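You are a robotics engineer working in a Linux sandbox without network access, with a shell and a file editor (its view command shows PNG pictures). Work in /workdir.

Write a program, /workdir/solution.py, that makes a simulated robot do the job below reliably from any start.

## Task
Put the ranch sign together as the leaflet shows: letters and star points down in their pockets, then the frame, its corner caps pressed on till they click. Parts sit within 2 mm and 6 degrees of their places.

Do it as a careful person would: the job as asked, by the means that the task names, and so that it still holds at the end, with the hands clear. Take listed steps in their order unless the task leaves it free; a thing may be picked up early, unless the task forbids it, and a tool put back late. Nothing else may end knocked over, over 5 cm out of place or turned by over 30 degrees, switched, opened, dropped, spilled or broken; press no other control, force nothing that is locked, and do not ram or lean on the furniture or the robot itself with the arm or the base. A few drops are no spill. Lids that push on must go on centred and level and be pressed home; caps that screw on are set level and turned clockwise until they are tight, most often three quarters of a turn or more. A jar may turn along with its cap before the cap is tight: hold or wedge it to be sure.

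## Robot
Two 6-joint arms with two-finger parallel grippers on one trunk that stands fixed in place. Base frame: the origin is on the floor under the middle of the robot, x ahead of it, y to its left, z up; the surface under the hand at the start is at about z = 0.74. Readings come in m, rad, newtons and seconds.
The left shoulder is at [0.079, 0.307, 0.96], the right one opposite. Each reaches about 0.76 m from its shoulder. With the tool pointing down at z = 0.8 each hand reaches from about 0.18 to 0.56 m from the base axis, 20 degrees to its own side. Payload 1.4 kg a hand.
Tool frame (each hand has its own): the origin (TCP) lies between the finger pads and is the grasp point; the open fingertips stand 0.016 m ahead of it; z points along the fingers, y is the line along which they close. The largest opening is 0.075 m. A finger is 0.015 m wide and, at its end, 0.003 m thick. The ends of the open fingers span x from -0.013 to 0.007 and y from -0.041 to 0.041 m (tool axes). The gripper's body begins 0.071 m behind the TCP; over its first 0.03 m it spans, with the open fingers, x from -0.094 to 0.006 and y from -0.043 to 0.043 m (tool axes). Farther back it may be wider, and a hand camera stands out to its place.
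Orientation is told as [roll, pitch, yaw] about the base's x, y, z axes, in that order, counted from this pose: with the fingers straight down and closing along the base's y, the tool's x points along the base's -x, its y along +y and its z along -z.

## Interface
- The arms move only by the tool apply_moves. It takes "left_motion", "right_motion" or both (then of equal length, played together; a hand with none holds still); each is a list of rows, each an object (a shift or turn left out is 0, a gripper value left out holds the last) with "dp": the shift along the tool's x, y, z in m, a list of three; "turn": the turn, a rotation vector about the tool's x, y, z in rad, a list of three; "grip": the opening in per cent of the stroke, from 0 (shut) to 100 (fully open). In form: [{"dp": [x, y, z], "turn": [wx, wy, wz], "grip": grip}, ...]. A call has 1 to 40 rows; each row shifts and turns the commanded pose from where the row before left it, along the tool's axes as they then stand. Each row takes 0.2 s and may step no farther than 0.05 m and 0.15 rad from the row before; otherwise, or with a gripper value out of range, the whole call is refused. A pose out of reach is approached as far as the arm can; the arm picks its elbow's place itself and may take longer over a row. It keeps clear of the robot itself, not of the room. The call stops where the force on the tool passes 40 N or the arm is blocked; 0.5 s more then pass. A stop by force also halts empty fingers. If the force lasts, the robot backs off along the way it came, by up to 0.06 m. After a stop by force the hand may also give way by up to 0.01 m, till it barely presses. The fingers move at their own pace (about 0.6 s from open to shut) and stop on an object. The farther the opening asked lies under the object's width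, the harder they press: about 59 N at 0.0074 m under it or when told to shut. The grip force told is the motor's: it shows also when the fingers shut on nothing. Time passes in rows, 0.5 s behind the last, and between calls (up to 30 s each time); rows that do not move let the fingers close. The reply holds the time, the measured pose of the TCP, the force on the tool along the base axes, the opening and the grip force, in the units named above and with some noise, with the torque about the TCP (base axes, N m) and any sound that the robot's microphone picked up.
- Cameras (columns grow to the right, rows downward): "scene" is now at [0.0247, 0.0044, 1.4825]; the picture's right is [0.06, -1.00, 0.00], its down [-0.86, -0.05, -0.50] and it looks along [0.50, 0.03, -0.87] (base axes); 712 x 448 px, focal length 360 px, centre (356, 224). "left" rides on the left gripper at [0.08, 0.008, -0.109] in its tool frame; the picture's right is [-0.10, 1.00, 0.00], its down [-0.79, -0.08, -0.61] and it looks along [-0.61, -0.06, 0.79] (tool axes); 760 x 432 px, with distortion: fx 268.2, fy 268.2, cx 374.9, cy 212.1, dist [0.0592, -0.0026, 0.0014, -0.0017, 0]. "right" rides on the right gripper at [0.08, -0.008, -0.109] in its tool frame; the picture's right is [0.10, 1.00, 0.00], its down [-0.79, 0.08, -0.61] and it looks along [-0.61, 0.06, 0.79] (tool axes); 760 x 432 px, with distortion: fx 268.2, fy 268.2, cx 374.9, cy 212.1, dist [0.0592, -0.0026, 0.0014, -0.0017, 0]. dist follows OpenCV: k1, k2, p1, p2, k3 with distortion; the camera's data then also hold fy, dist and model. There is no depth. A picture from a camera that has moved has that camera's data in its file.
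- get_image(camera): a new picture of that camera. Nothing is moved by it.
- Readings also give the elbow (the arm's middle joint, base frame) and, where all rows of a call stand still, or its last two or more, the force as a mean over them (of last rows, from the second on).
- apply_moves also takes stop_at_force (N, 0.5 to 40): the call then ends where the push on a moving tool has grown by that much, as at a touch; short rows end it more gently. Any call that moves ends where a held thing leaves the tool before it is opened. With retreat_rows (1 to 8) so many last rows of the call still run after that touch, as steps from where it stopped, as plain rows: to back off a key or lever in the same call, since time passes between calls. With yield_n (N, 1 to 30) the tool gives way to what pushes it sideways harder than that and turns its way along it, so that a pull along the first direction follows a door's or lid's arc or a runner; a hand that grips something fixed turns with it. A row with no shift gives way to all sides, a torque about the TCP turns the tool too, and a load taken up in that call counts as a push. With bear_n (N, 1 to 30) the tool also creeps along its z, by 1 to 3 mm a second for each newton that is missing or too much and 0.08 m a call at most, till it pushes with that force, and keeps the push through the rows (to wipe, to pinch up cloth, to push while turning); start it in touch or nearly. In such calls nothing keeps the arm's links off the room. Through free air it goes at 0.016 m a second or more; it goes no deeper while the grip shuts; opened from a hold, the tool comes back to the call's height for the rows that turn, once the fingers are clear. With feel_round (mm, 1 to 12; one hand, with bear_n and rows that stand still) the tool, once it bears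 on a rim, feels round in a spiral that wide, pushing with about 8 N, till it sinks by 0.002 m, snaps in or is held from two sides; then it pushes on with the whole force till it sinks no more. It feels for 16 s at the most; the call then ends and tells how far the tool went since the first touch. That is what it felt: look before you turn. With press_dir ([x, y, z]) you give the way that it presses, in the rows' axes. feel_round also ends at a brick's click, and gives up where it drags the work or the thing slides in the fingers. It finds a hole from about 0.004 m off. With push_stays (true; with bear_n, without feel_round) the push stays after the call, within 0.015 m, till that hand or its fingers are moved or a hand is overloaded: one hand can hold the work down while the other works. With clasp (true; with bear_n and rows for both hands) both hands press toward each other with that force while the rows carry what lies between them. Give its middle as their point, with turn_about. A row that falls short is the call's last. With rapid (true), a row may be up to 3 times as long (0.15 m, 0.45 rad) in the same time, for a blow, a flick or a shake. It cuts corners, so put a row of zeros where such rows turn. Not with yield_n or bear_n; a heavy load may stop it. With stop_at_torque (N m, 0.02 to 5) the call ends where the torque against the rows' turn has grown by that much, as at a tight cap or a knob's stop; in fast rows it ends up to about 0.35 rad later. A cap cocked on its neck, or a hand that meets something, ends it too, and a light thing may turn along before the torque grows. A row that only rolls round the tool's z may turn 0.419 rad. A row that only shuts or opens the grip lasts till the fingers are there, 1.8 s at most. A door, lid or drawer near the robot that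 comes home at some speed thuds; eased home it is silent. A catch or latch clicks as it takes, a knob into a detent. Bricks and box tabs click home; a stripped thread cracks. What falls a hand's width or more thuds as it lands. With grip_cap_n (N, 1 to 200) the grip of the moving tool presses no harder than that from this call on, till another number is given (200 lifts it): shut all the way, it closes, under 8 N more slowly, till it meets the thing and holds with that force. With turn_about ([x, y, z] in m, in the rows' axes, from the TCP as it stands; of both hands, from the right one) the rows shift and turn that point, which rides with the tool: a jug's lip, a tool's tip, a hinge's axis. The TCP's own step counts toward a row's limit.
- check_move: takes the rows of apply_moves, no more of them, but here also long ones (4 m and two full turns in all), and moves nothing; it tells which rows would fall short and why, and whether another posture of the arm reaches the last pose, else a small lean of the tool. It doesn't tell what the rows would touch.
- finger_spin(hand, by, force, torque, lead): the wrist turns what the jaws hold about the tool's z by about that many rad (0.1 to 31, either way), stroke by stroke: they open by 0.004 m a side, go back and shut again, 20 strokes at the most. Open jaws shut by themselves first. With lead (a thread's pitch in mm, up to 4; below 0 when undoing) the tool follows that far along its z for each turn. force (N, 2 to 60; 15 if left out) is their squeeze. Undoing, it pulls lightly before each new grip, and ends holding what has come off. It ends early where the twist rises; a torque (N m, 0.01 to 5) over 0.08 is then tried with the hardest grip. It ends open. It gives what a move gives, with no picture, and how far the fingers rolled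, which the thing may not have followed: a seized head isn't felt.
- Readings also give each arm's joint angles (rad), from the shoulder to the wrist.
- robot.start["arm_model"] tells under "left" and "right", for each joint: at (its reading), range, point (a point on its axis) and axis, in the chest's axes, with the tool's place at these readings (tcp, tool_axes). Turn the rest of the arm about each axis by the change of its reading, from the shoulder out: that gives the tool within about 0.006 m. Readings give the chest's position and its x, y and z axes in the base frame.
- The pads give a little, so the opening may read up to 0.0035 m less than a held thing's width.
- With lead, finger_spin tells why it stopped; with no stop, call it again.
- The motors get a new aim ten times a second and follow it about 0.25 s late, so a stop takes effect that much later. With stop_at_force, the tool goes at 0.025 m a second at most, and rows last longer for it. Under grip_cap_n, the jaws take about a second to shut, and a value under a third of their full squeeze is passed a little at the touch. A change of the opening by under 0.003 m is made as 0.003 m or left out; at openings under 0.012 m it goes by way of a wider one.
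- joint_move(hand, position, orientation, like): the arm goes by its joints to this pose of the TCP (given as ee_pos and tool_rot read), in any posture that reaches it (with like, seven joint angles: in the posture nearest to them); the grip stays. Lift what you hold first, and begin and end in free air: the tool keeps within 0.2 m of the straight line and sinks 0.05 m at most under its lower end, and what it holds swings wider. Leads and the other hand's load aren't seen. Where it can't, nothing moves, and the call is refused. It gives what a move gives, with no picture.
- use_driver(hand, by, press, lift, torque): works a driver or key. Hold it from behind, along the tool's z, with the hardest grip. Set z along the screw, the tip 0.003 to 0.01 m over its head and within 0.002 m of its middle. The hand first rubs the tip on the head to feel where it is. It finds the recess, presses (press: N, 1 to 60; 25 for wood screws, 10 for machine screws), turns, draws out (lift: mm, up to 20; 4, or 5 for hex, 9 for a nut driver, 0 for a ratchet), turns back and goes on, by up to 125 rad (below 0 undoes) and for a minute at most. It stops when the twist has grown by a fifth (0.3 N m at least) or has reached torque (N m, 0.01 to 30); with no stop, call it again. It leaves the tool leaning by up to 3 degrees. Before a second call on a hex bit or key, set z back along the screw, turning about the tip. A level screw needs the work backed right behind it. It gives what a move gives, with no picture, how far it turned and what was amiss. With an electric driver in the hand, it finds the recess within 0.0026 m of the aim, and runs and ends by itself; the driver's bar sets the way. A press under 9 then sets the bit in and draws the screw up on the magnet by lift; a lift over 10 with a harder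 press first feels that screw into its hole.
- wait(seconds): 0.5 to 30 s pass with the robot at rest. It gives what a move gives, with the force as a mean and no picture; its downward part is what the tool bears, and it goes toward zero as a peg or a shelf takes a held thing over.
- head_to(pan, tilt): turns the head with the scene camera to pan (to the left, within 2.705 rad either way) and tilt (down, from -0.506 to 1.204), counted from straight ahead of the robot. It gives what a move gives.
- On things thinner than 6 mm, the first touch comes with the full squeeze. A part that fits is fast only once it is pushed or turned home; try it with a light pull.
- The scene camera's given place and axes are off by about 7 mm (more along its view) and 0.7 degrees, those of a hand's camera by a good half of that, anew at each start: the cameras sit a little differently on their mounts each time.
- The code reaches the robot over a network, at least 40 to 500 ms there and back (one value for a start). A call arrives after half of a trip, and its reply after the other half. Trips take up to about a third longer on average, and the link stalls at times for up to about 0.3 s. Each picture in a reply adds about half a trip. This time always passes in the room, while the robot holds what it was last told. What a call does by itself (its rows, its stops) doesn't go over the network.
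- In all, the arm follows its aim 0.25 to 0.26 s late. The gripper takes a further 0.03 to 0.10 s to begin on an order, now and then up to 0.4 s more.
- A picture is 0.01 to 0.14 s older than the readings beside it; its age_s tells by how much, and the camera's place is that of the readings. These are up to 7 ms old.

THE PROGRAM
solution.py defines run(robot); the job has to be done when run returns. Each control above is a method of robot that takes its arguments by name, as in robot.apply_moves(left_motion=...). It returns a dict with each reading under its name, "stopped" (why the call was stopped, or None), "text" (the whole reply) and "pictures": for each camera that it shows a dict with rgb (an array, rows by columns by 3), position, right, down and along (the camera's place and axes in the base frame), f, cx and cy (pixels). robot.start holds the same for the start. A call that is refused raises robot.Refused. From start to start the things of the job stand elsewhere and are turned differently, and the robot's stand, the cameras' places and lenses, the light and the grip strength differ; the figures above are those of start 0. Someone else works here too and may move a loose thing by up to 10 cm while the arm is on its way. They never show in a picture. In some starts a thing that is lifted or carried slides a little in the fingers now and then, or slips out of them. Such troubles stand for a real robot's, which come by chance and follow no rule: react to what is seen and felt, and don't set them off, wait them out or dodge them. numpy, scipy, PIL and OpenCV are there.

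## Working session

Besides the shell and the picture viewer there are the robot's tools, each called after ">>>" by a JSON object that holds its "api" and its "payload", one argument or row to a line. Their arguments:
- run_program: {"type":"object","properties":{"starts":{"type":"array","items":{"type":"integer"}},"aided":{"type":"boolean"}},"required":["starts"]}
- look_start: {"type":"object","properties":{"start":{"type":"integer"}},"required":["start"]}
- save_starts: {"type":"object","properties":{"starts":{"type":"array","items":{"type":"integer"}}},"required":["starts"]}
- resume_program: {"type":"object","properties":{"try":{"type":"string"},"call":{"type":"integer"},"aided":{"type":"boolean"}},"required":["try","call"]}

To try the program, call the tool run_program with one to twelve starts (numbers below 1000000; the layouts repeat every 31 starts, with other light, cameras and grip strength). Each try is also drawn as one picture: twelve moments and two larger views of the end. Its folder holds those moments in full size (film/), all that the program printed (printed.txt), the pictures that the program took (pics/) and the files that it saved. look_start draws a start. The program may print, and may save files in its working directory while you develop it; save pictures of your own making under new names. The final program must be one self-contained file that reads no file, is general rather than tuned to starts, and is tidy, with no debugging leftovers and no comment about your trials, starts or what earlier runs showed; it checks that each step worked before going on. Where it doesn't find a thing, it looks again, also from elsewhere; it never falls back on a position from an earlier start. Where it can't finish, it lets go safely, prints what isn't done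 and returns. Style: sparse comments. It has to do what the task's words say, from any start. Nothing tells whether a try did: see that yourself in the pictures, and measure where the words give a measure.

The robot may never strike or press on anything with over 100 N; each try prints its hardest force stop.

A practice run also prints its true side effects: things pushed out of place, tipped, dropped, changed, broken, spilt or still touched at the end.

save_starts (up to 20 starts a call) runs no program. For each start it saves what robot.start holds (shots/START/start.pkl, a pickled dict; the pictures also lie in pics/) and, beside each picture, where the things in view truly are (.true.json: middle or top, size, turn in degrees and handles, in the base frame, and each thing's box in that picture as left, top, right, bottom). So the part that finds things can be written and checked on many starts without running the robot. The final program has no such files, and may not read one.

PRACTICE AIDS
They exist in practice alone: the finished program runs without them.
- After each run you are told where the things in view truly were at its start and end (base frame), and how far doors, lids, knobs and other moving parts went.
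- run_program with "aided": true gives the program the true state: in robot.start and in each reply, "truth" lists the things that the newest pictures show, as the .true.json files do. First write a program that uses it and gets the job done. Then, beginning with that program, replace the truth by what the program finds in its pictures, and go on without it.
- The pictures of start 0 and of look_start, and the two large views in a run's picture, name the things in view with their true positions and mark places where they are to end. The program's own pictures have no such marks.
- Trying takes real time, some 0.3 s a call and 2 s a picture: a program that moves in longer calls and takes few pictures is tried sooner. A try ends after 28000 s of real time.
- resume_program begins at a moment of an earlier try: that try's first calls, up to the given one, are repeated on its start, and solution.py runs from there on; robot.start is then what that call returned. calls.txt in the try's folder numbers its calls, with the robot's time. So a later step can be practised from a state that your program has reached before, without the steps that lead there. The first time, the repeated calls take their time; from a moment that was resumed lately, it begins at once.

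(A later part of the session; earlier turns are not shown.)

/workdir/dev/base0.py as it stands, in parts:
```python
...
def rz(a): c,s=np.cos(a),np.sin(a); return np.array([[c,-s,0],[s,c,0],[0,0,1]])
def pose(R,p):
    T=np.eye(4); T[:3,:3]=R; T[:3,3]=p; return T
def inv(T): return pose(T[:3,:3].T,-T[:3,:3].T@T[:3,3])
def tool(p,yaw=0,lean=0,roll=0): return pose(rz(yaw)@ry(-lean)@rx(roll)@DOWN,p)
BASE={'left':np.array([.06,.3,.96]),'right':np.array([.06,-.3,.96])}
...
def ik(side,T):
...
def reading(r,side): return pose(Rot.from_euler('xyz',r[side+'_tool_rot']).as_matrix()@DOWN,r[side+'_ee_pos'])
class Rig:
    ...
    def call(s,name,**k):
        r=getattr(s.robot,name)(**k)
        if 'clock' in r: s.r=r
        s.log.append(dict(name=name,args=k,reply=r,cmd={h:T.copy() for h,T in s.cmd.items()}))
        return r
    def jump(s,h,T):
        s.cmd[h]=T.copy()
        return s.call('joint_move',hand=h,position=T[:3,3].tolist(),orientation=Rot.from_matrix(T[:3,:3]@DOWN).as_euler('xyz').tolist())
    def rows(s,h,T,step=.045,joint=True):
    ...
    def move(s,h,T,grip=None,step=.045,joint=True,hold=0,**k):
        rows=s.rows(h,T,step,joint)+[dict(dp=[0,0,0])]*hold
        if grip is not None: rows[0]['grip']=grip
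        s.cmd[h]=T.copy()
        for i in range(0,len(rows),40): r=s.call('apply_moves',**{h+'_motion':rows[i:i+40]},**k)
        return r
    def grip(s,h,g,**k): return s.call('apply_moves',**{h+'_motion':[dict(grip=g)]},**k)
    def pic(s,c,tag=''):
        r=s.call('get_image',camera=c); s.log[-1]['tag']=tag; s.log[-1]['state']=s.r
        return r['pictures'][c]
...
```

>>> {"api": "run_program", "payload": {
  "starts": [0],
  "aided": true
}}

```text
start 0: the program ran to its end; ended at 159 s after 122 calls; force stops 1, the hardest at 40 N; side effects: none; picture: runs/005_start0/film.png
truly, at the start (base frame, m): wooden r letter middle [0.388, -0.305, 0.749], turned -28.0 degrees; wooden a letter middle [0.414, -0.158, 0.749], turned 118.0 degrees; wooden n letter middle [0.496, -0.222, 0.749], turned 176.0 degrees; wooden c letter middle [0.298, 0.012, 0.749], turned -97.0 degrees; wooden h letter middle [0.301, -0.388, 0.749], turned 150.0 degrees; star point middle [0.457, -0.311, 0.751], turned -25.0 degrees; star point middle [0.548, -0.117, 0.751], turned -91.0 degrees; star point middle [0.667, -0.356, 0.751], turned 26.0 degrees; star point middle [0.335, -0.142, 0.751], turned -59.0 degrees; star point middle [0.688, -0.119, 0.751], turned 162.0 degrees; short frame rail middle [0.525, 0.33, 0.748], turned 180.0 degrees; long frame rail middle [0.531, 0.471, 0.748], turned 7.0 degrees; short frame rail middle [0.501, 0.373, 0.748], turned 1.0 degrees; long frame rail middle [0.551, 0.616, 0.748], turned -162.0 degrees; corner cap middle [0.672, 0.037, 0.748], turned 157.0 degrees; corner cap middle [0.493, -0.39, 0.748], turned 66.0 degrees
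truly, at the end (base frame, m): wooden r letter middle [0.388, -0.305, 0.749], turned -28.0 degrees; wooden a letter middle [0.414, -0.158, 0.749], turned 118.0 degrees; wooden n letter middle [0.496, -0.222, 0.749], turned 176.0 degrees; wooden c letter middle [0.298, 0.012, 0.749], turned -97.0 degrees; wooden h letter middle [0.301, -0.388, 0.749], turned 150.0 degrees; star point middle [0.457, -0.311, 0.751], turned -25.0 degrees; star point middle [0.548, -0.117, 0.751], turned -91.0 degrees; star point middle [0.667, -0.356, 0.751], turned 26.0 degrees; star point middle [0.335, -0.142, 0.751], turned -59.0 degrees; star point middle [0.688, -0.119, 0.751], turned 162.0 degrees; short frame rail middle [0.525, 0.33, 0.748], turned 180.0 degrees; long frame rail middle [0.531, 0.471, 0.748], turned 7.0 degrees; short frame rail middle [0.501, 0.373, 0.748], turned 1.0 degrees; long frame rail middle [0.551, 0.616, 0.748], turned -162.0 degrees; corner cap middle [0.672, 0.037, 0.748], turned 157.0 degrees; corner cap middle [0.493, -0.39, 0.748], turned 66.0 degrees
n letter None [-0.0141  0.9529  1.1501  1.0385  0.      1.1089] [ 0.5089 -0.0278  0.0787 -0.0437 -0.0268  0.2782]
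wooden c letter None [0.9191 0.9072 1.2361 0.9982 0.     0.    ] [ 0.1015  0.4731 -0.9007  0.4222 -0.0271  0.6678]
wooden c letter None [ 1.0237  0.6843  1.6417  0.8155  0.     -1.1955] [ 0.1347  0.4997 -0.8681  0.3941 -0.0262  0.703 ]
wooden c letter None [0.7055 0.7561 1.5138 0.8716 0.     1.0864] [ 0.2278  0.0713 -0.0795  0.0257 -0.0271  0.7774]
wooden h letter None [-0.3501  0.4459  2.0414  0.6543  0.     -0.    ] [ 0.9641 -0.3299  0.4749 -0.1438 -0.028   1.5441]
wooden h letter None [-0.1934  0.2661  2.3083  0.5672  0.     -1.1433] [ 1.042  -0.0006  0.0239 -0.024  -0.0286  1.6291]
wooden h letter None [-0.6612  0.3407  2.2019  0.599   0.      0.9889] [ 1.503  -0.1421  0.2279 -0.073  -0.0277 -0.0057]
star point None [-0.0277  0.9278  1.1976  1.0162  0.      0.    ] [ 0.9781 -0.6613  1.1169 -0.4648 -0.0263  0.8704]
star point None [ 0.0756  0.7002  1.6137  0.8277  0.     -1.1967] [ 0.8748 -0.4333  0.7003 -0.2768 -0.0257  2.0671]
star point None [-0.239   0.7727  1.4839  0.885   0.      1.0887] [ 1.1961 -0.5055  0.8335 -0.335  -0.0266 -0.1086]
star point None [ 0.5215  0.6342  1.7291  0.7782  0.     -0.    ] [ 0.436  -0.3668  0.588  -0.2273 -0.0272  0.9806]
star point None [ 0.6497  0.4492  2.0362  0.6562  0.     -1.1718] [ 0.31   -0.1808  0.2811 -0.1058 -0.0254  2.1365]
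star point None [0.2628 0.5176 1.9258 0.6981 0.     1.0413] [ 0.6968 -0.2493  0.3915 -0.1477 -0.0254 -0.0766]
corner cap None [-0.2049  1.1862  0.6992  1.2562  0.      0.    ] [ 0.6539 -0.3629  0.6644 -0.3263 -0.0302 -0.1201]
corner cap None [-0.1118  0.8642  1.3163  0.9611  0.     -1.2069] [ 0.6451 -0.2402  0.4376 -0.193  -0.0298 -0.1208]
corner cap None [-0.3963  0.9499  1.1558  1.0359  0.      1.1086] [ 0.6224 -0.2247  0.3761 -0.1735 -0.0235 -0.1659]
[0.35, -0.05, 0.85] 0.5 0 None [0.6898 0.6768 1.4383 1.0266 0.     0.1898] [ 0.4118 -0.5181  0.6345 -0.1058 -0.0244 -0.1272]
skip [0.45, 0.0, 0.84] 0.8 0.0
skip [0.5, 0.05, 0.83] 0.7 0.3
[0.42, 0.05, 0.82] 0 0.1 None [ 0.735   1.1812  0.6163  1.2698 -0.067   0.7325] [ 0.3661 -1.0229  1.4563 -0.3486  0.0426 -0.6704]
[0.42, 0.05, 0.82] 2 0.0 None [ 0.8513  1.2029  0.5869  1.3518  0.     -1.1487] [ 0.4167 -1.1282  1.5894 -0.355  -0.0084 -0.6045]
skip [0.5, -0.05, 0.82] 1.6 0.0
[0.5, 0.14, 0.82] 0.8 0.6 None [ 0.7839  1.2515  0.5583  0.7319  0.0091 -0.0133] [ 0.4855 -1.1753  1.618   0.2244  0.017  -1.6322]
real 208.13633680343628
```

```bash
cd /workdir; cut -c1-230 runs/005_start0/printed.txt | head -52
```

```text
[{'name': 'wooden r letter', 'centre': [0.388, -0.305, 0.749], 'size': [0.04, 0.052, 0.018], 'yaw': -28.0, 'tilt': 0, 'foot_top_z': [0.74, 0.758]}, {'name': 'wooden a letter', 'centre': [0.414, -0.158, 0.749], 'size': [0.042, 0.05
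[0.45, 0.11, 0.9] 0 0 None [-0.4127  0.8697  0.9017  1.3703  0.     -0.4127] [-0.0054 -0.0382  0.0718 -0.0382  0.002   0.0006]
skip [0.5, 0.11, 0.86] 0 0
[0.5, 0.11, 0.83] 0 0 None [-0.3741  1.228   0.4973  1.4162  0.     -0.3741] [-0.0056 -0.0642  0.135  -0.0801  0.0037 -0.0056]
[0.5, 0.2, 0.81] 0 0 None [-0.2037  1.029   0.9648  1.1478  0.     -0.2037] [-0.007  -0.0006  0.028  -0.021   0.0058 -0.007 ]
[0.49, 0.14, 0.81] 0 0 None [-0.3255  1.0645  0.8967  1.1805  0.     -0.3255] [-0.0018 -0.033   0.0505 -0.0308  0.0045  0.0013]
[0.48, 0.07, 0.81] 0 0 None [-0.4602  1.1964  0.6393  1.3059  0.     -0.4602] [-0.0062 -0.0411  0.0784 -0.0445  0.0013  0.0008]
skip [0.46, 0.02, 0.82] -0.4 0
[0.42, 0.11, 0.82] 0 0 None [-0.4396  0.7964  1.3554  0.9898  0.     -0.4396] [-0.0115  0.0052 -0.0005 -0.0084  0.0017 -0.0095]
[0.42, 0.22, 0.81] 0 0 None [-0.1955  0.6846  1.5963  0.8607  0.     -0.1955] [-0.0059  0.0138  0.0091 -0.005   0.0076 -0.0058]
[0.42, 0.0, 0.81] 0 0 None [-0.6387  1.0829  0.8611  1.1976  0.     -0.6387] [-0.007  -0.0317  0.0578 -0.0297  0.0002 -0.002 ]
[0.55, 0.2, 0.82] 0 0.2 None [-0.1974  1.0238  0.9183  1.0032  0.039  -0.1935] [-0.0059  0.0162  0.0274 -0.0136  0.0027  0.0019]
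[0.57, 0.11, 0.82] 0 0.3 None [-0.3612  1.1872  0.6074  1.0654  0.1046 -0.3464] [ 0.0007 -0.0476  0.0945 -0.0542 -0.0024  0.0062]
[0.6, 0.22, 0.82] 0 0.35 None [-0.1514  1.0889  0.8072  0.8992  0.0517 -0.1424] [-0.0046  0.009   0.0363 -0.0153  0.0185 -0.0002]
skip [0.5, 0.0, 0.83] -1.2 0
[0.5, 0.08, 0.82] -1.57 0 None [-0.5404  1.1505  0.6899  1.3012  0.      1.0296] [-0.0037 -0.0297  0.062  -0.032   0.0139 -0.0086]
[0.42, 0.08, 0.82] -1.57 0 None [-0.6327  0.7964  1.3554  0.9898  0.      0.9373] [-0.0015  0.0196 -0.     -0.006   0.0136  0.0044]
[0.45, 0.2, 0.83] 1.3 0 None [-0.1424  0.6304  1.6011  0.9101  0.     -1.4424] [-0.0058  0.0079  0.0249 -0.0156  0.0145  0.0089]
[0.5, 0.26, 0.82] 1.3 0 None [ 0.0053  0.8178  1.3168  1.007   0.     -1.2947] [-0.0096 -0.0139  0.0311 -0.022   0.0174 -0.0066]
[0.46, 0.35, 0.83] 0 0 None [0.1121 0.7843 1.3351 1.0222 0.     0.1121] [-0.0067  0.0147  0.0125 -0.0154  0.0204 -0.0016]
[0.43, 0.35, 0.8] 0 0 None [0.1202 0.7203 1.578  0.8433 0.     0.1202] [-0.0014  0.0227  0.0008 -0.0067  0.0192  0.0026]
[0.47, 0.38, 0.82] 1.4 0 None [ 0.2873  0.7532  1.4323  0.9561  0.     -1.1127] [-0.0029 -0.0145  0.0199 -0.0086  0.0152  0.0111]
[0.4, 0.47, 0.81] 0 0 None [0.4168 0.7129 1.5467 0.882  0.     0.4168] [-0.0053  0.0116  0.0017 -0.0005  0.0155 -0.0013]
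[0.4, 0.47, 0.81] 1.4 0 None [ 0.5507  0.6705  1.6207  0.8503  0.     -0.8493] [-0.0036  0.0139 -0.0011 -0.0022  0.0122  0.0123]
[0.4, 0.3, 0.8] -1.4 0 None [-0.1241  0.5056  1.9455  0.6905  0.      1.2759] [ 0.0059  0.0111  0.0093 -0.0044  0.0046  0.0018]
[0.35, 0.4, 0.79] 0 0.3 None [ 0.3398  0.3117  2.2847  0.2614 -0.0987  0.3257] [-0.0015  0.0073  0.0055 -0.0003  0.0154  0.02  ]
15 0.0109 66.3
30 0.0221 67.8
45 0.0339 69.3
60 0.0451 70.6
80 0.0599 72.1
100 0.075 73.7
wooden r letter None [-0.0152  0.6698  1.6672  0.8046  0.      0.    ] [ 0.507   0.0727 -0.1337  0.0576 -0.0193  0.0818]
wooden r letter None [ 0.1089  0.482   1.9838  0.6758  0.     -1.1759] [ 0.5021  0.1041 -0.1409  0.0471 -0.024   0.085 ]
wooden r letter None [-0.2663  0.5502  1.8719  0.7195  0.      1.049 ] [ 0.5256  0.0348 -0.0631  0.0128 -0.0237  0.0851]
wooden a letter None [ 0.3815  0.8618  1.3207  0.9591  0.     -0.    ] [ 0.4676  0.1321 -0.2417  0.0989 -0.0256  0.0501]
wooden a letter None [ 0.4889  0.6482  1.7049  0.7885  0.     -1.1926] [ 0.4671  0.1527 -0.2135  0.085  -0.0263  0.0531]
wooden a letter None [0.1623 0.7187 1.581  0.842  0.     1.0808] [ 0.4939  0.0882 -0.1568  0.0568 -0.0254  0.0552]
wooden n letter None [0.177  1.1919 0.6878 1.2618 0.     0.    ] [ 0.4759  0.1688 -0.3611  0.1668 -0.0244  0.2618]
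wooden n letter None [ 0.27    0.8668  1.3114  0.9634  0.     -1.207 ] [ 0.4949  0.1399 -0.2152  0.0908 -0.0272  0.283 ]
wooden n letter None [-0.0141  0.9529  1.1501  1.0385  0.      1.1089] [ 0.5089 -0.0278  0.0787 -0.0437 -0.0268  0.2782]
wooden c letter None [0.9191 0.9072 1.2361 0.9982 0.     0.    ] [ 0.1015  0.4731 -0.9007  0.4222 -0.0271  0.6678]
wooden c letter None [ 1.0237  0.6843  1.6417  0.8155  0.     -1.1955] [ 0.1347  0.4997 -0.8681  0.3941 -0.0262  0.703 ]
wooden c letter None [0.7055 0.7561 1.5138 0.8716 0.     1.0864] [ 0.2278  0.0713 -0.0795  0.0257 -0.0271  0.7774]
wooden h letter None [-0.3501  0.4459  2.0414  0.6543  0.     -0.    ] [ 0.9641 -0.3299  0.4749 -0.1438 -0.028   1.5441]
wooden h letter None [-0.1934  0.2661  2.3083  0.5672  0.     -1.1433] [ 1.042  -0.0006  0.0239 -0.024  -0.0286  1.6291]
wooden h letter None [-0.6612  0.3407  2.2019  0.599   0.      0.9889] [ 1.503  -0.1421  0.2279 -0.073  -0.0277 -0.0057]
star point None [-0.0277  0.9278  1.1976  1.0162  0.      0.    ] [ 0.9781 -0.6613  1.1169 -0.4648 -0.0263  0.8704]
star point None [ 0.0756  0.7002  1.6137  0.8277  0.     -1.1967] [ 0.8748 -0.4333  0.7003 -0.2768 -0.0257  2.0671]
star point None [-0.239   0.7727  1.4839  0.885   0.      1.0887] [ 1.1961 -0.5055  0.8335 -0.335  -0.0266 -0.1086]
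star point None [ 0.5215  0.6342  1.7291  0.7782  0.     -0.    ] [ 0.436  -0.3668  0.588  -0.2273 -0.0272  0.9806]
star point None [ 0.6497  0.4492  2.0362  0.6562  0.     -1.1718] [ 0.31   -0.1808  0.2811 -0.1058 -0.0254  2.1365]
```

View /workdir/runs/005_start0/film.png

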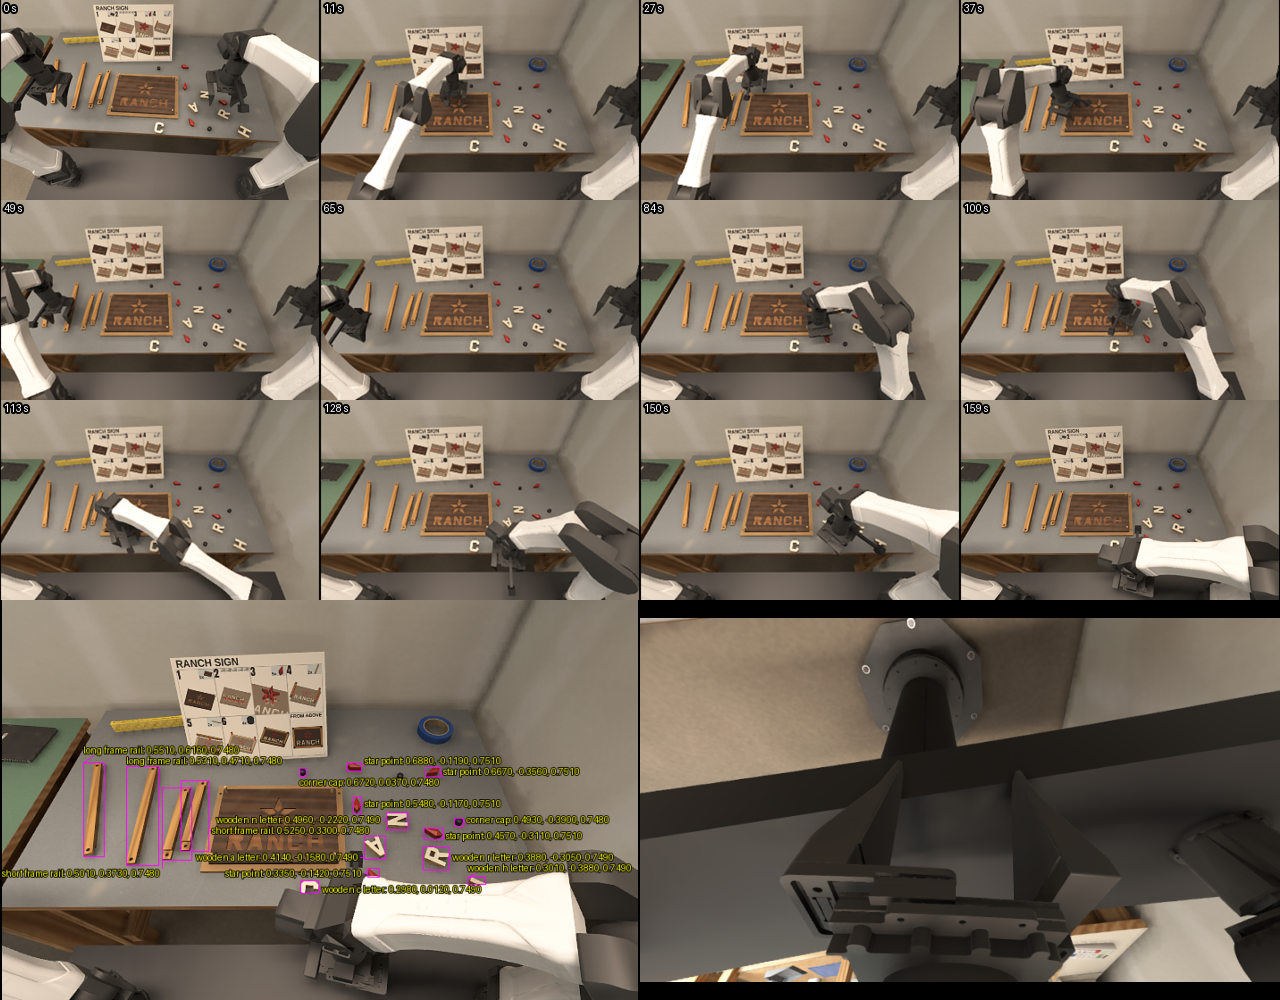

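```bash
cd /workdir; python3 -c "
import pickle
L=pickle.load(open('runs/005_start0/log.pkl','rb'))
for i,l in enumerate(L):
    r=l['reply']
    if r['stopped'] or i<3: print(i,l['name'],r['stopped'],r.get('right_ee_pos'),r.get('right_tool_rot'),r.get('right_contact_force'),r['clock'])
print([k for k in L[3]['reply']], L[3]['reply']['truth'][:1])
import cv2,numpy as np
P=[(i,l) for i,l in enumerate(L) if l['name']=='get_image']
print([(i,l['tag']) for i,l in P])
ims=[cv2.putText(np.ascontiguousarray(list(l['reply']['pictures'].values())[0]['rgb'][:,:,::-1]),str(i),(5,25),0,1,(0,255,255),2) for i,l in P[1:]]
cv2.imwrite('view/a.png',np.vstack([np.hstack(ims[j*2:j*2+2]) for j in range(4)]))
cv2.imwrite('view/b.png',np.vstack([np.hstack(ims[j*2:j*2+2]) for j in (6,7,8,9)]))
cv2.imwrite('view/c.png',np.vstack([np.hstack(ims[j*2:j*2+2]) for j in (10,11,12,13)]))
"
```

```text
0 joint_move None [0.3301, -0.216, 0.9589] [0.011, -0.003, 0.002] [0.4, -1.0, -0.2] 1.4
1 joint_move stopped (right hand): the force on the tool passed its limit at 40 N (the readings are from after the stop); the commanded pose is now the measured one [0.3253, -0.4949, 0.9556] [-0.002, -0.021, -0.77] [1.3, -0.9, 2.2] 3.1
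2 head_to None [0.3262, -0.4945, 0.9558] [0.0, -0.023, -0.768] [0.5, -0.6, 0.1] 4.4
['stopped', 'text', 'taken', 'truth', 'pictures'] [{'name': 'wooden r letter', 'centre': [0.388, -0.305, 0.749], 'size': [0.04, 0.052, 0.018], 'yaw': -28.0, 'tilt': 0, 'foot_top_z': [0.74, 0.758]}]
[(3, 'survey'), (5, 'board'), (7, 'board'), (9, 'board'), (11, 'board'), (13, 'board'), (15, 'board'), (17, 'board'), (19, 'board'), (21, 'board'), (23, 'board'), (25, 'board'), (27, 'board'), (29, 'board'), (31, 'board'), (33, 'board'), (35, 'board'), (37, 'board'), (39, 'board'), (41, 'board'), (43, 'board'), (45, 'board'), (47, 'board'), (50, 'shut'), (52, 'w15'), (54, 'w30'), (56, 'w45'), (58, 'w60'), (60, 'w80'), (62, 'w100'), (66, 'wooden r letter'), (68, 'wooden r letter'), (70, 'wooden r letter'), (72, 'wooden a letter'), (74, 'wooden a letter'), (76, 'wooden a letter'), (78, 'wooden n letter'), (80, 'wooden n letter'), (82, 'wooden n letter'), (84, 'wooden c letter'), (86, 'wooden c letter'), (88, 'wooden c letter'), (90, 'wooden h letter'), (92, 'wooden h letter'), (94, 'wooden h letter'), (96, 'star point'), (98, 'star point'), (100, 'star point'), (102, 'star point'), (104, 'star point'), (106, 'star point'), (108, 'corner cap'), (110, 'corner cap'), (112, 'corner cap'), (115, 'board'), (117, 'board'), (119, 'board'), (121, 'board')]
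```

View /workdir/view/a.png

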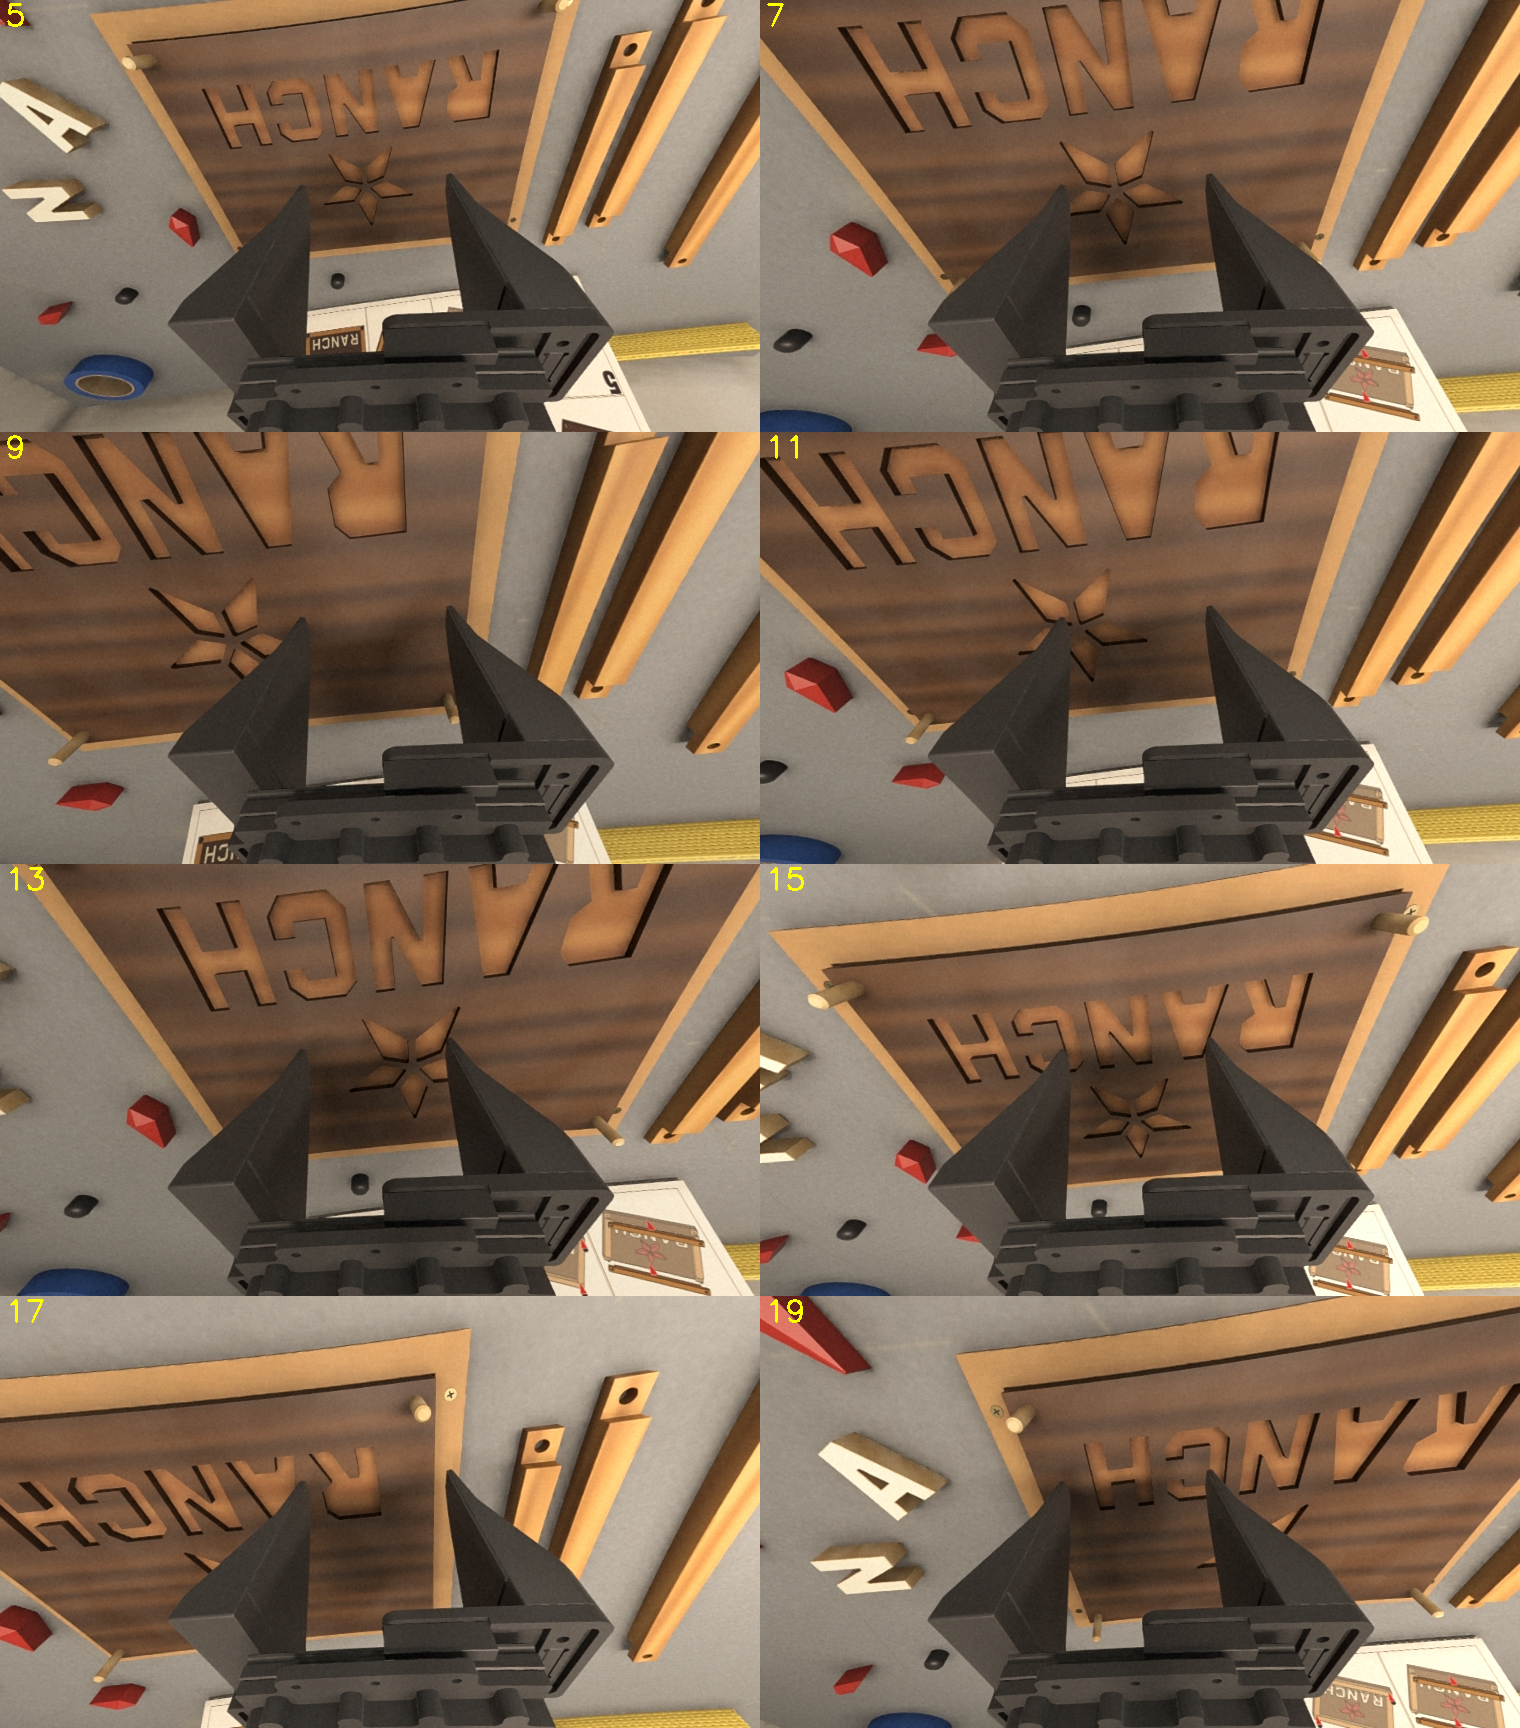

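View /workdir/view/c.png

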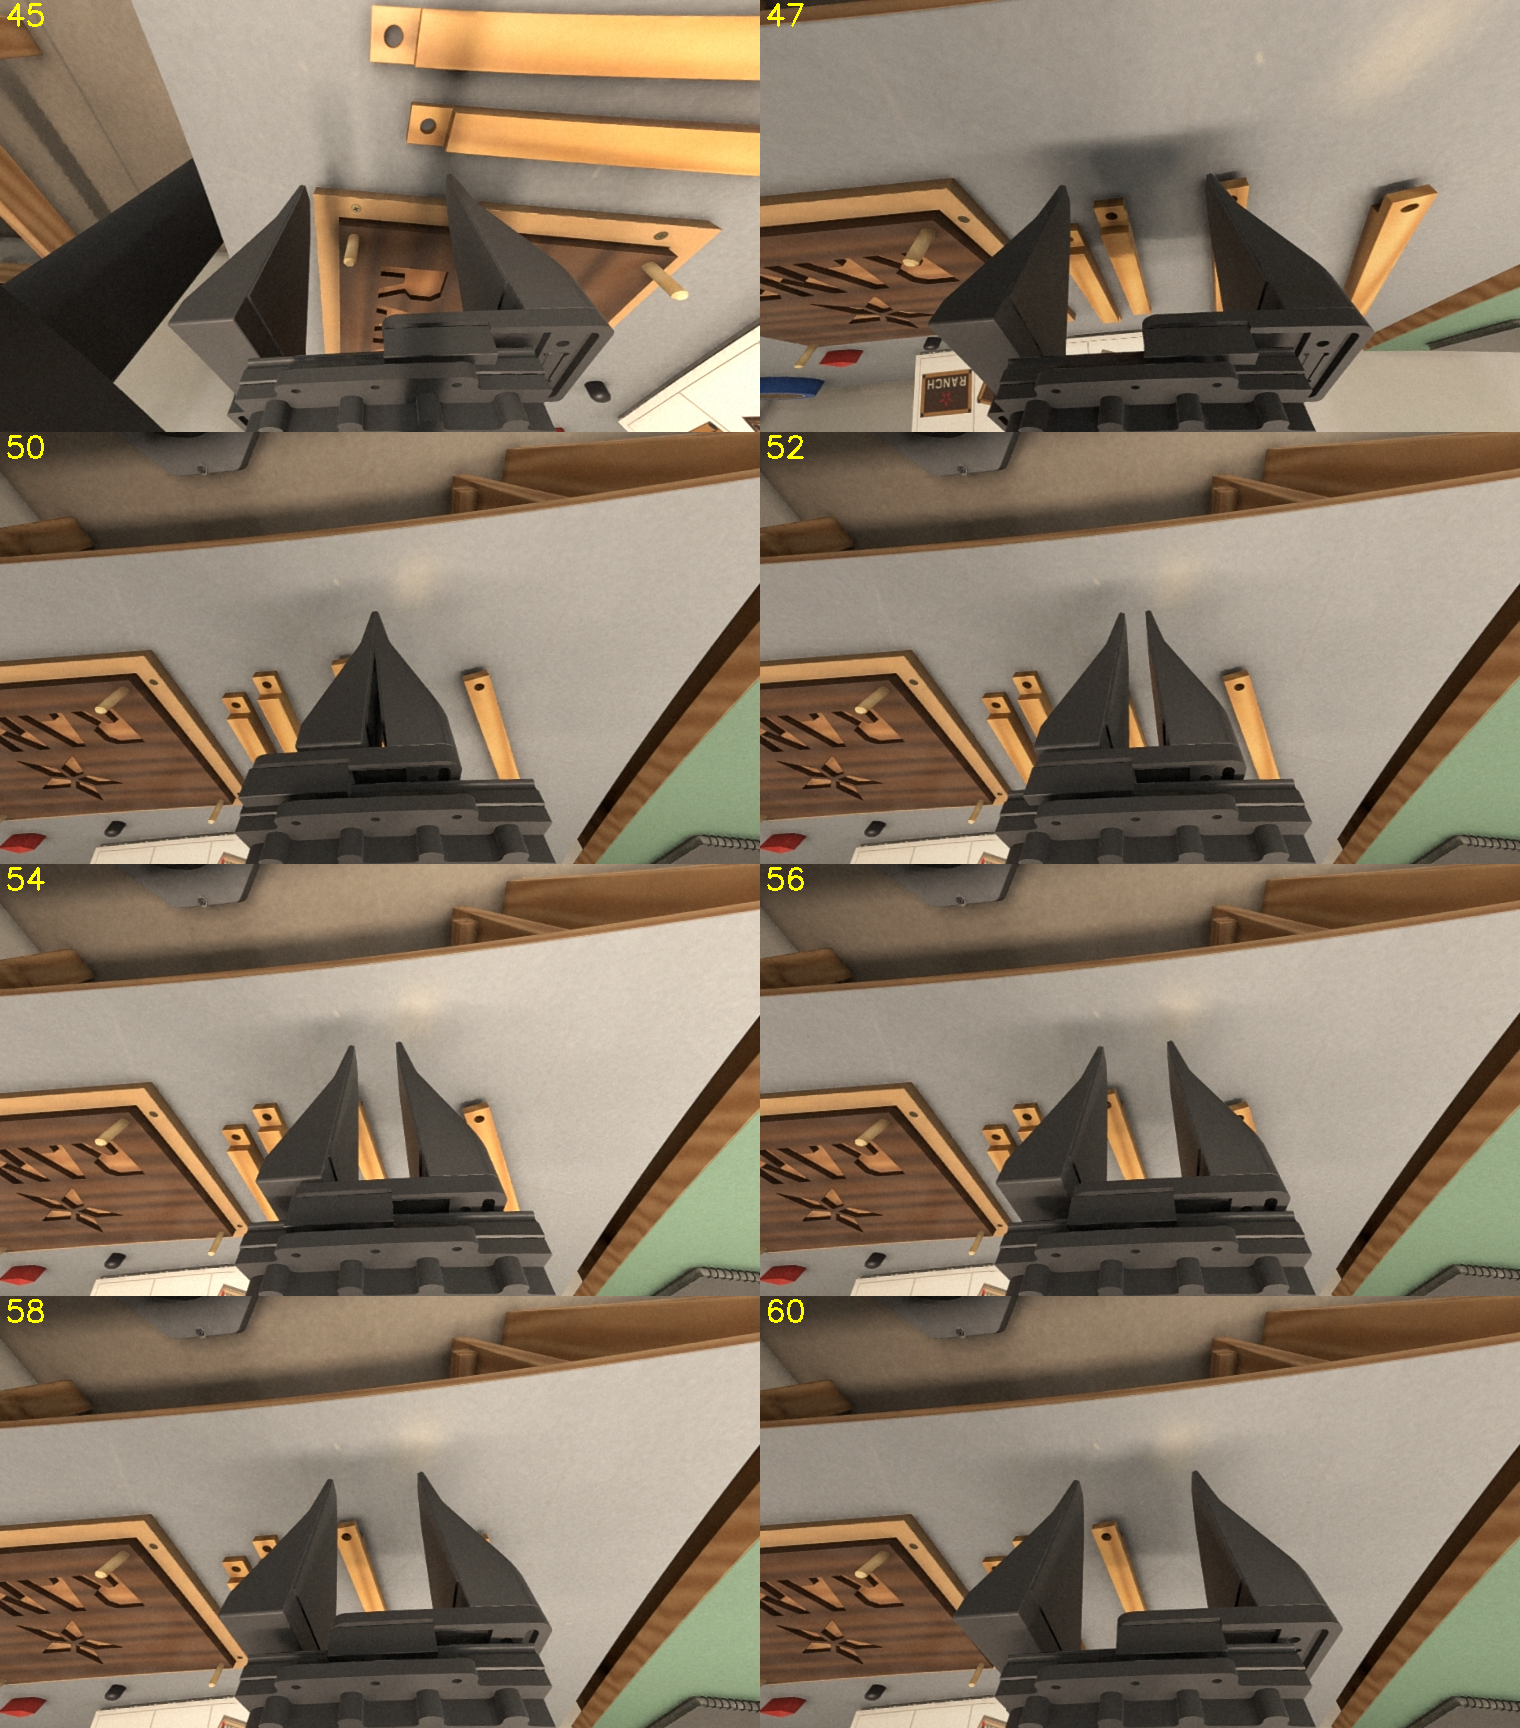

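```bash
cd /workdir; cat > dev/vis0.py <<'E'
from base0 import *
import cv2
from scipy.ndimage import map_coordinates
from scipy.optimize import least_squares
def campose(p): 
    R=np.array([p['right'],p['down'],p['along']]).T; U,_,V=np.linalg.svd(R); return pose(U@V,p['position'])
def proj(p,X):
    x,y=X[...,0]/X[...,2],X[...,1]/X[...,2]
    if 'dist' in p:
        k1,k2,p1,p2,k3=p['dist']; r=x*x+y*y; g=1+r*(k1+r*(k2+r*k3))
        x,y=x*g+2*p1*x*y+p2*(r+2*x*x),y*g+p1*(r+2*y*y)+2*p2*x*y
    return np.stack([x*p['f']+p['cx'],y*p.get('fy',p['f'])+p['cy']],-1)
def rays(p,uv):
    K=np.array([[p['f'],0,p['cx']],[0,p['f'],p['cy']],[0,0,1]])
    n=cv2.undistortPointsIter(np.array(uv,float).reshape(-1,1,2),K,np.array(p.get('dist',np.zeros(5))),None,None,(3,30,1e-9)).reshape(-1,2)
    return np.c_[n,np.ones(len(n))]
def app(T,X): return X@T[:3,:3].T+T[:3,3]
def exp6(v): return pose(Rot.from_rotvec(v[3:]).as_matrix(),v[:3])
def log6(T): return np.r_[T[:3,3],Rot.from_matrix(T[:3,:3]).as_rotvec()]
def ortho(p,T,u0,u1,v0,v1,res,z=0):
    U,V=np.meshgrid(np.arange(u0,u1,res),np.arange(v1,v0,-res)); X=app(T,np.stack([U,V,0*U+z],-1)); uv=proj(p,X).astype('f4')
    uv[X[...,2]<.02]=-9
    return cv2.remap(p['rgb'],uv[...,0],uv[...,1],cv2.INTER_CUBIC)
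def grid(im,u0,v1,res,step=.01):
    im=im.copy(); h,w=im.shape[:2]
    for k in range(int(np.ceil(u0/step)),int((u0+w*res)/step)+1):
        x=int(round((k*step-u0)/res)); im[::6,min(x,w-1)]=(0,255,255); cv2.putText(im,str(round(k*step*1000)),(x+2,12),0,.4,(255,255,255),1)
    for k in range(int(np.ceil((v1-h*res)/step)),int(np.floor(v1/step))+1):
        y=int(round((v1-k*step)/res)); im[min(y,h-1),::6]=(0,255,255); cv2.putText(im,str(round(k*step*1000)),(2,y-2),0,.4,(255,255,255),1)
    return im
def save(n,im): cv2.imwrite('/workdir/view/'+n+'.png',np.ascontiguousarray(im[...,::-1]) if im.ndim==3 else im)
def pics(run):
    L=pickle.load(open(f'/workdir/runs/{run}/log.pkl','rb')); out={}
    for i,l in enumerate(L):
        if l['name']=='get_image':
            c=l['args']['camera']; p=dict(l['reply']['pictures'][c]); p.update(cam=c,tag=l['tag'],state=l['state']); out[i]=p
    return out
E
cat > dev/m1.py <<'E'
from vis0 import *
P=pics('005_start0')
p=P[5]; C=campose(p)
# hand picked points on the four edges of the dark face
E={'near':[(135,42),(300,27),(520,1)],'H':[(140,70),(190,160),(238,246)],'R':[(543,30),(525,130),(508,215)],'far':[(312,252),(400,243),(460,238)]}
def res(v):
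    T=pose(rz(-np.pi/2),[.49,.11,.755])@exp6(v); M=inv(T)@C; out=[]
    for k,uv in E.items():
        d=rays(p,uv)@M[:3,:3].T; X=M[:3,3]-d*(M[2,3]/d[:,2:])
        out+=list({'near':X[:,1]+.114,'far':X[:,1]-.114,'H':X[:,0]-.16,'R':X[:,0]+.16}[k])
    return np.array(out)
s=least_squares(res,np.zeros(6)); print(s.x,s.fun*1000)
T=pose(rz(-np.pi/2),[.49,.11,.755])@exp6(s.x); print(T)
pickle.dump(inv(C)@T,open('dev/t5.pkl','wb'))
save('a',grid(ortho(p,inv(C)@T,-.19,.19,-.14,.14,.00025),-.19,.14,.00025))
E
cd /workdir; python3 dev/m1.py
```

```text
[ 0.0211  0.0002  0.0054  0.0599 -0.0299  0.0008] [-0.6694 -0.2375  3.0293  0.3256  1.1966 -0.1066  2.7368 -1.2663 -2.886  -0.9156 -1.2007 -0.0062]
[[-0.0001  0.9982 -0.0599  0.4902]
 [-0.9996  0.0017  0.0299  0.0889]
 [ 0.0299  0.0598  0.9978  0.7604]
 [ 0.      0.      0.      1.    ]]
```

View /workdir/view/a.png

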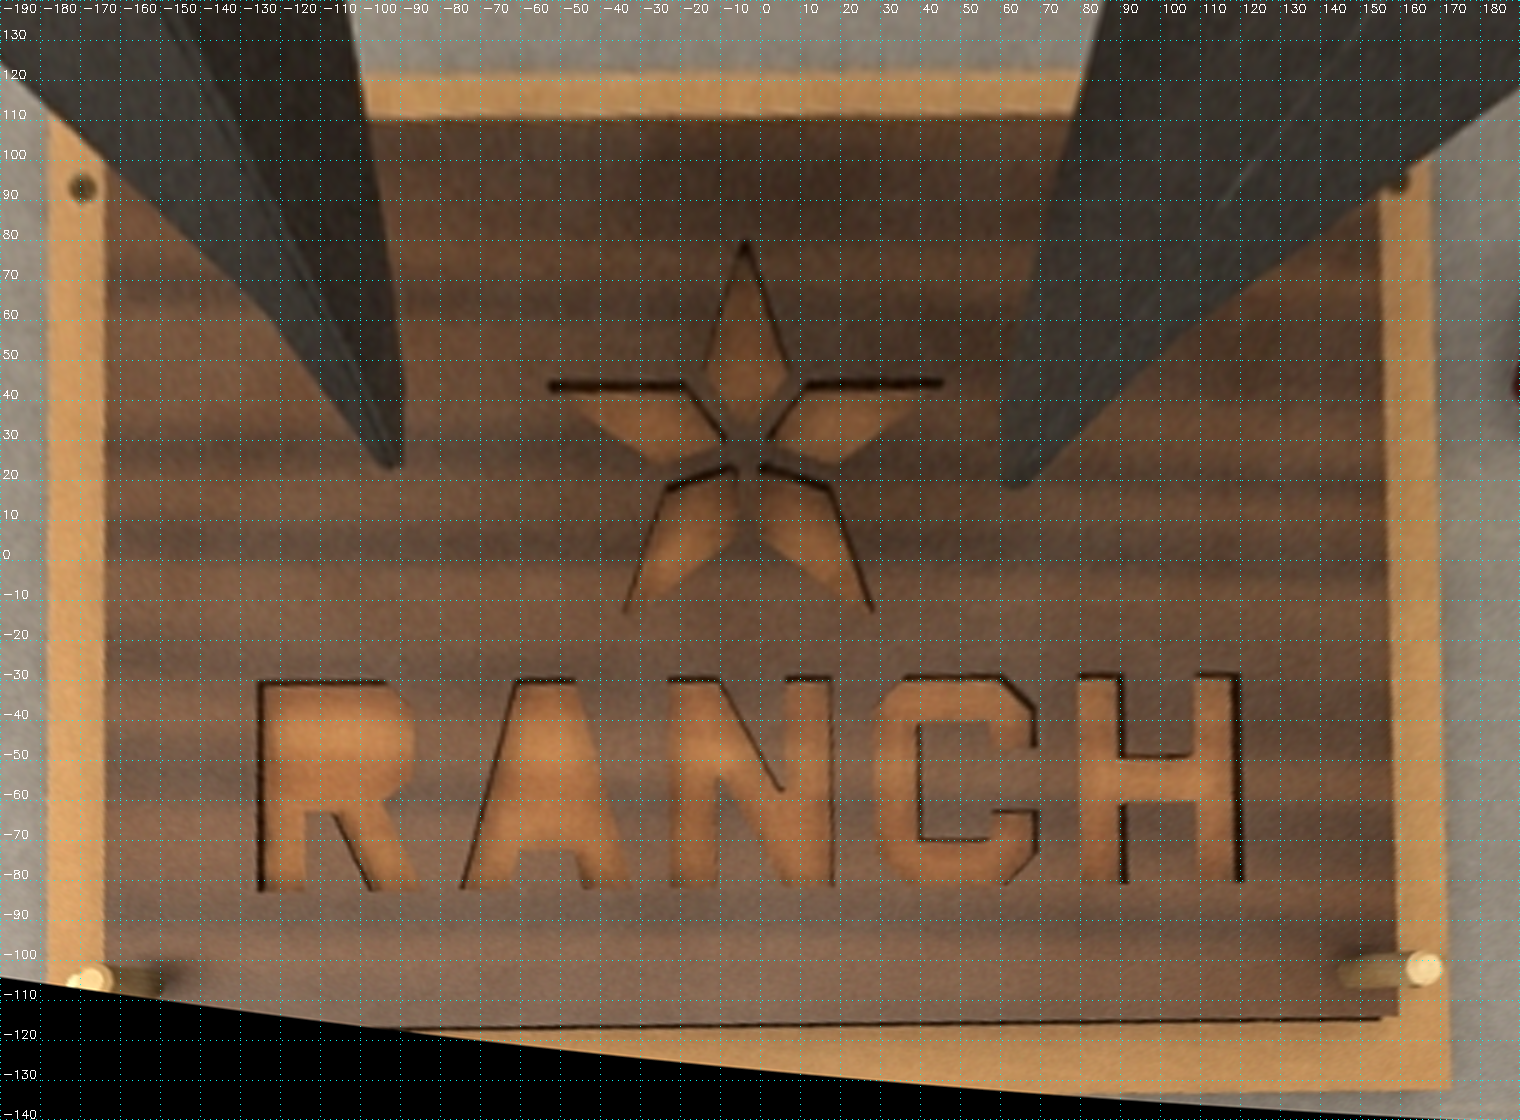

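```bash
cd /workdir; python3 - <<'E'
s=open('dev/base0.py').read()
s=s.replace("        s.log.append(","        if r.get('stopped'):\n            print('STOP',r['stopped'])\n            for h in BASE:\n                if h in r['stopped']: s.cmd[h]=reading(r,h)\n        s.log.append(")
open('dev/base0.py','w').write(s)
E
cat > solution.py <<'E'
import sys; sys.path.insert(0,'/workdir/dev')
from base0 import *
def run(robot):
    g=Rig(robot)
    try: job(g)
    finally: g.save()
def job(g):
    print(time.time())
    g.jump('left',tool([.2,.5,.95],0.9)); g.jump('right',tool([.26,-.38,.95],-.3))
    g.call('head_to',pan=0.,tilt=.95); g.pic('scene','survey')
    truth=g.robot.start['truth']
    h='right'
    g.move(h,tool([.35,-.3,.9]))
    for t in truth:
        c=np.array(t['centre']); d=c-BASE[h]; a=np.arctan2(d[1],d[0])
        if np.hypot(*d[:2])>.52 or 'rail' in t['name'] or c[1]<-.4: continue
        for dy,off,z in ((0,.03,.80),(1.3,0.0,.80),(-1.3,0.05,.80)):
            T=tool([c[0]+off*np.cos(a+dy),c[1]+off*np.sin(a+dy),z],a+dy,0); q=ik(h,T)
            if q is None: print('skip',t['name']); continue
            r=g.move(h,T); g.pic(h,t['name']+str(t['centre']))
    g.move(h,tool([.35,-.3,.9]))
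    for p,y,l in [([.35,-.05,.85],.5,0),([.42,.0,.84],.8,0.),([.46,.05,.83],.7,0.3),([.42,.05,.82],0,0.1),([.42,.05,.82],2,0.),([.48,-.05,.82],1.6,0.),([.5,.14,.82],.8,0.6),([.3,.05,.86],0,0),([.4,-.1,.9],1.5,0),([.35,-.15,.85],1.,0.2),([.3,-.2,.9],.9,0.2)]:
        T=tool(p,y,l); q=ik(h,T)
        if q is None or abs(q[5])>2: print('skip',p,y,l); continue
        r=g.move(h,T); g.pic(h,'board')
    g.move(h,tool([.33,-.33,.83]))
    for w in (0,30,60,100):
        r=g.grip(h,w); g.pic(h,'w%d'%w)
    print(time.time())
E
```

```text
(no output)
```

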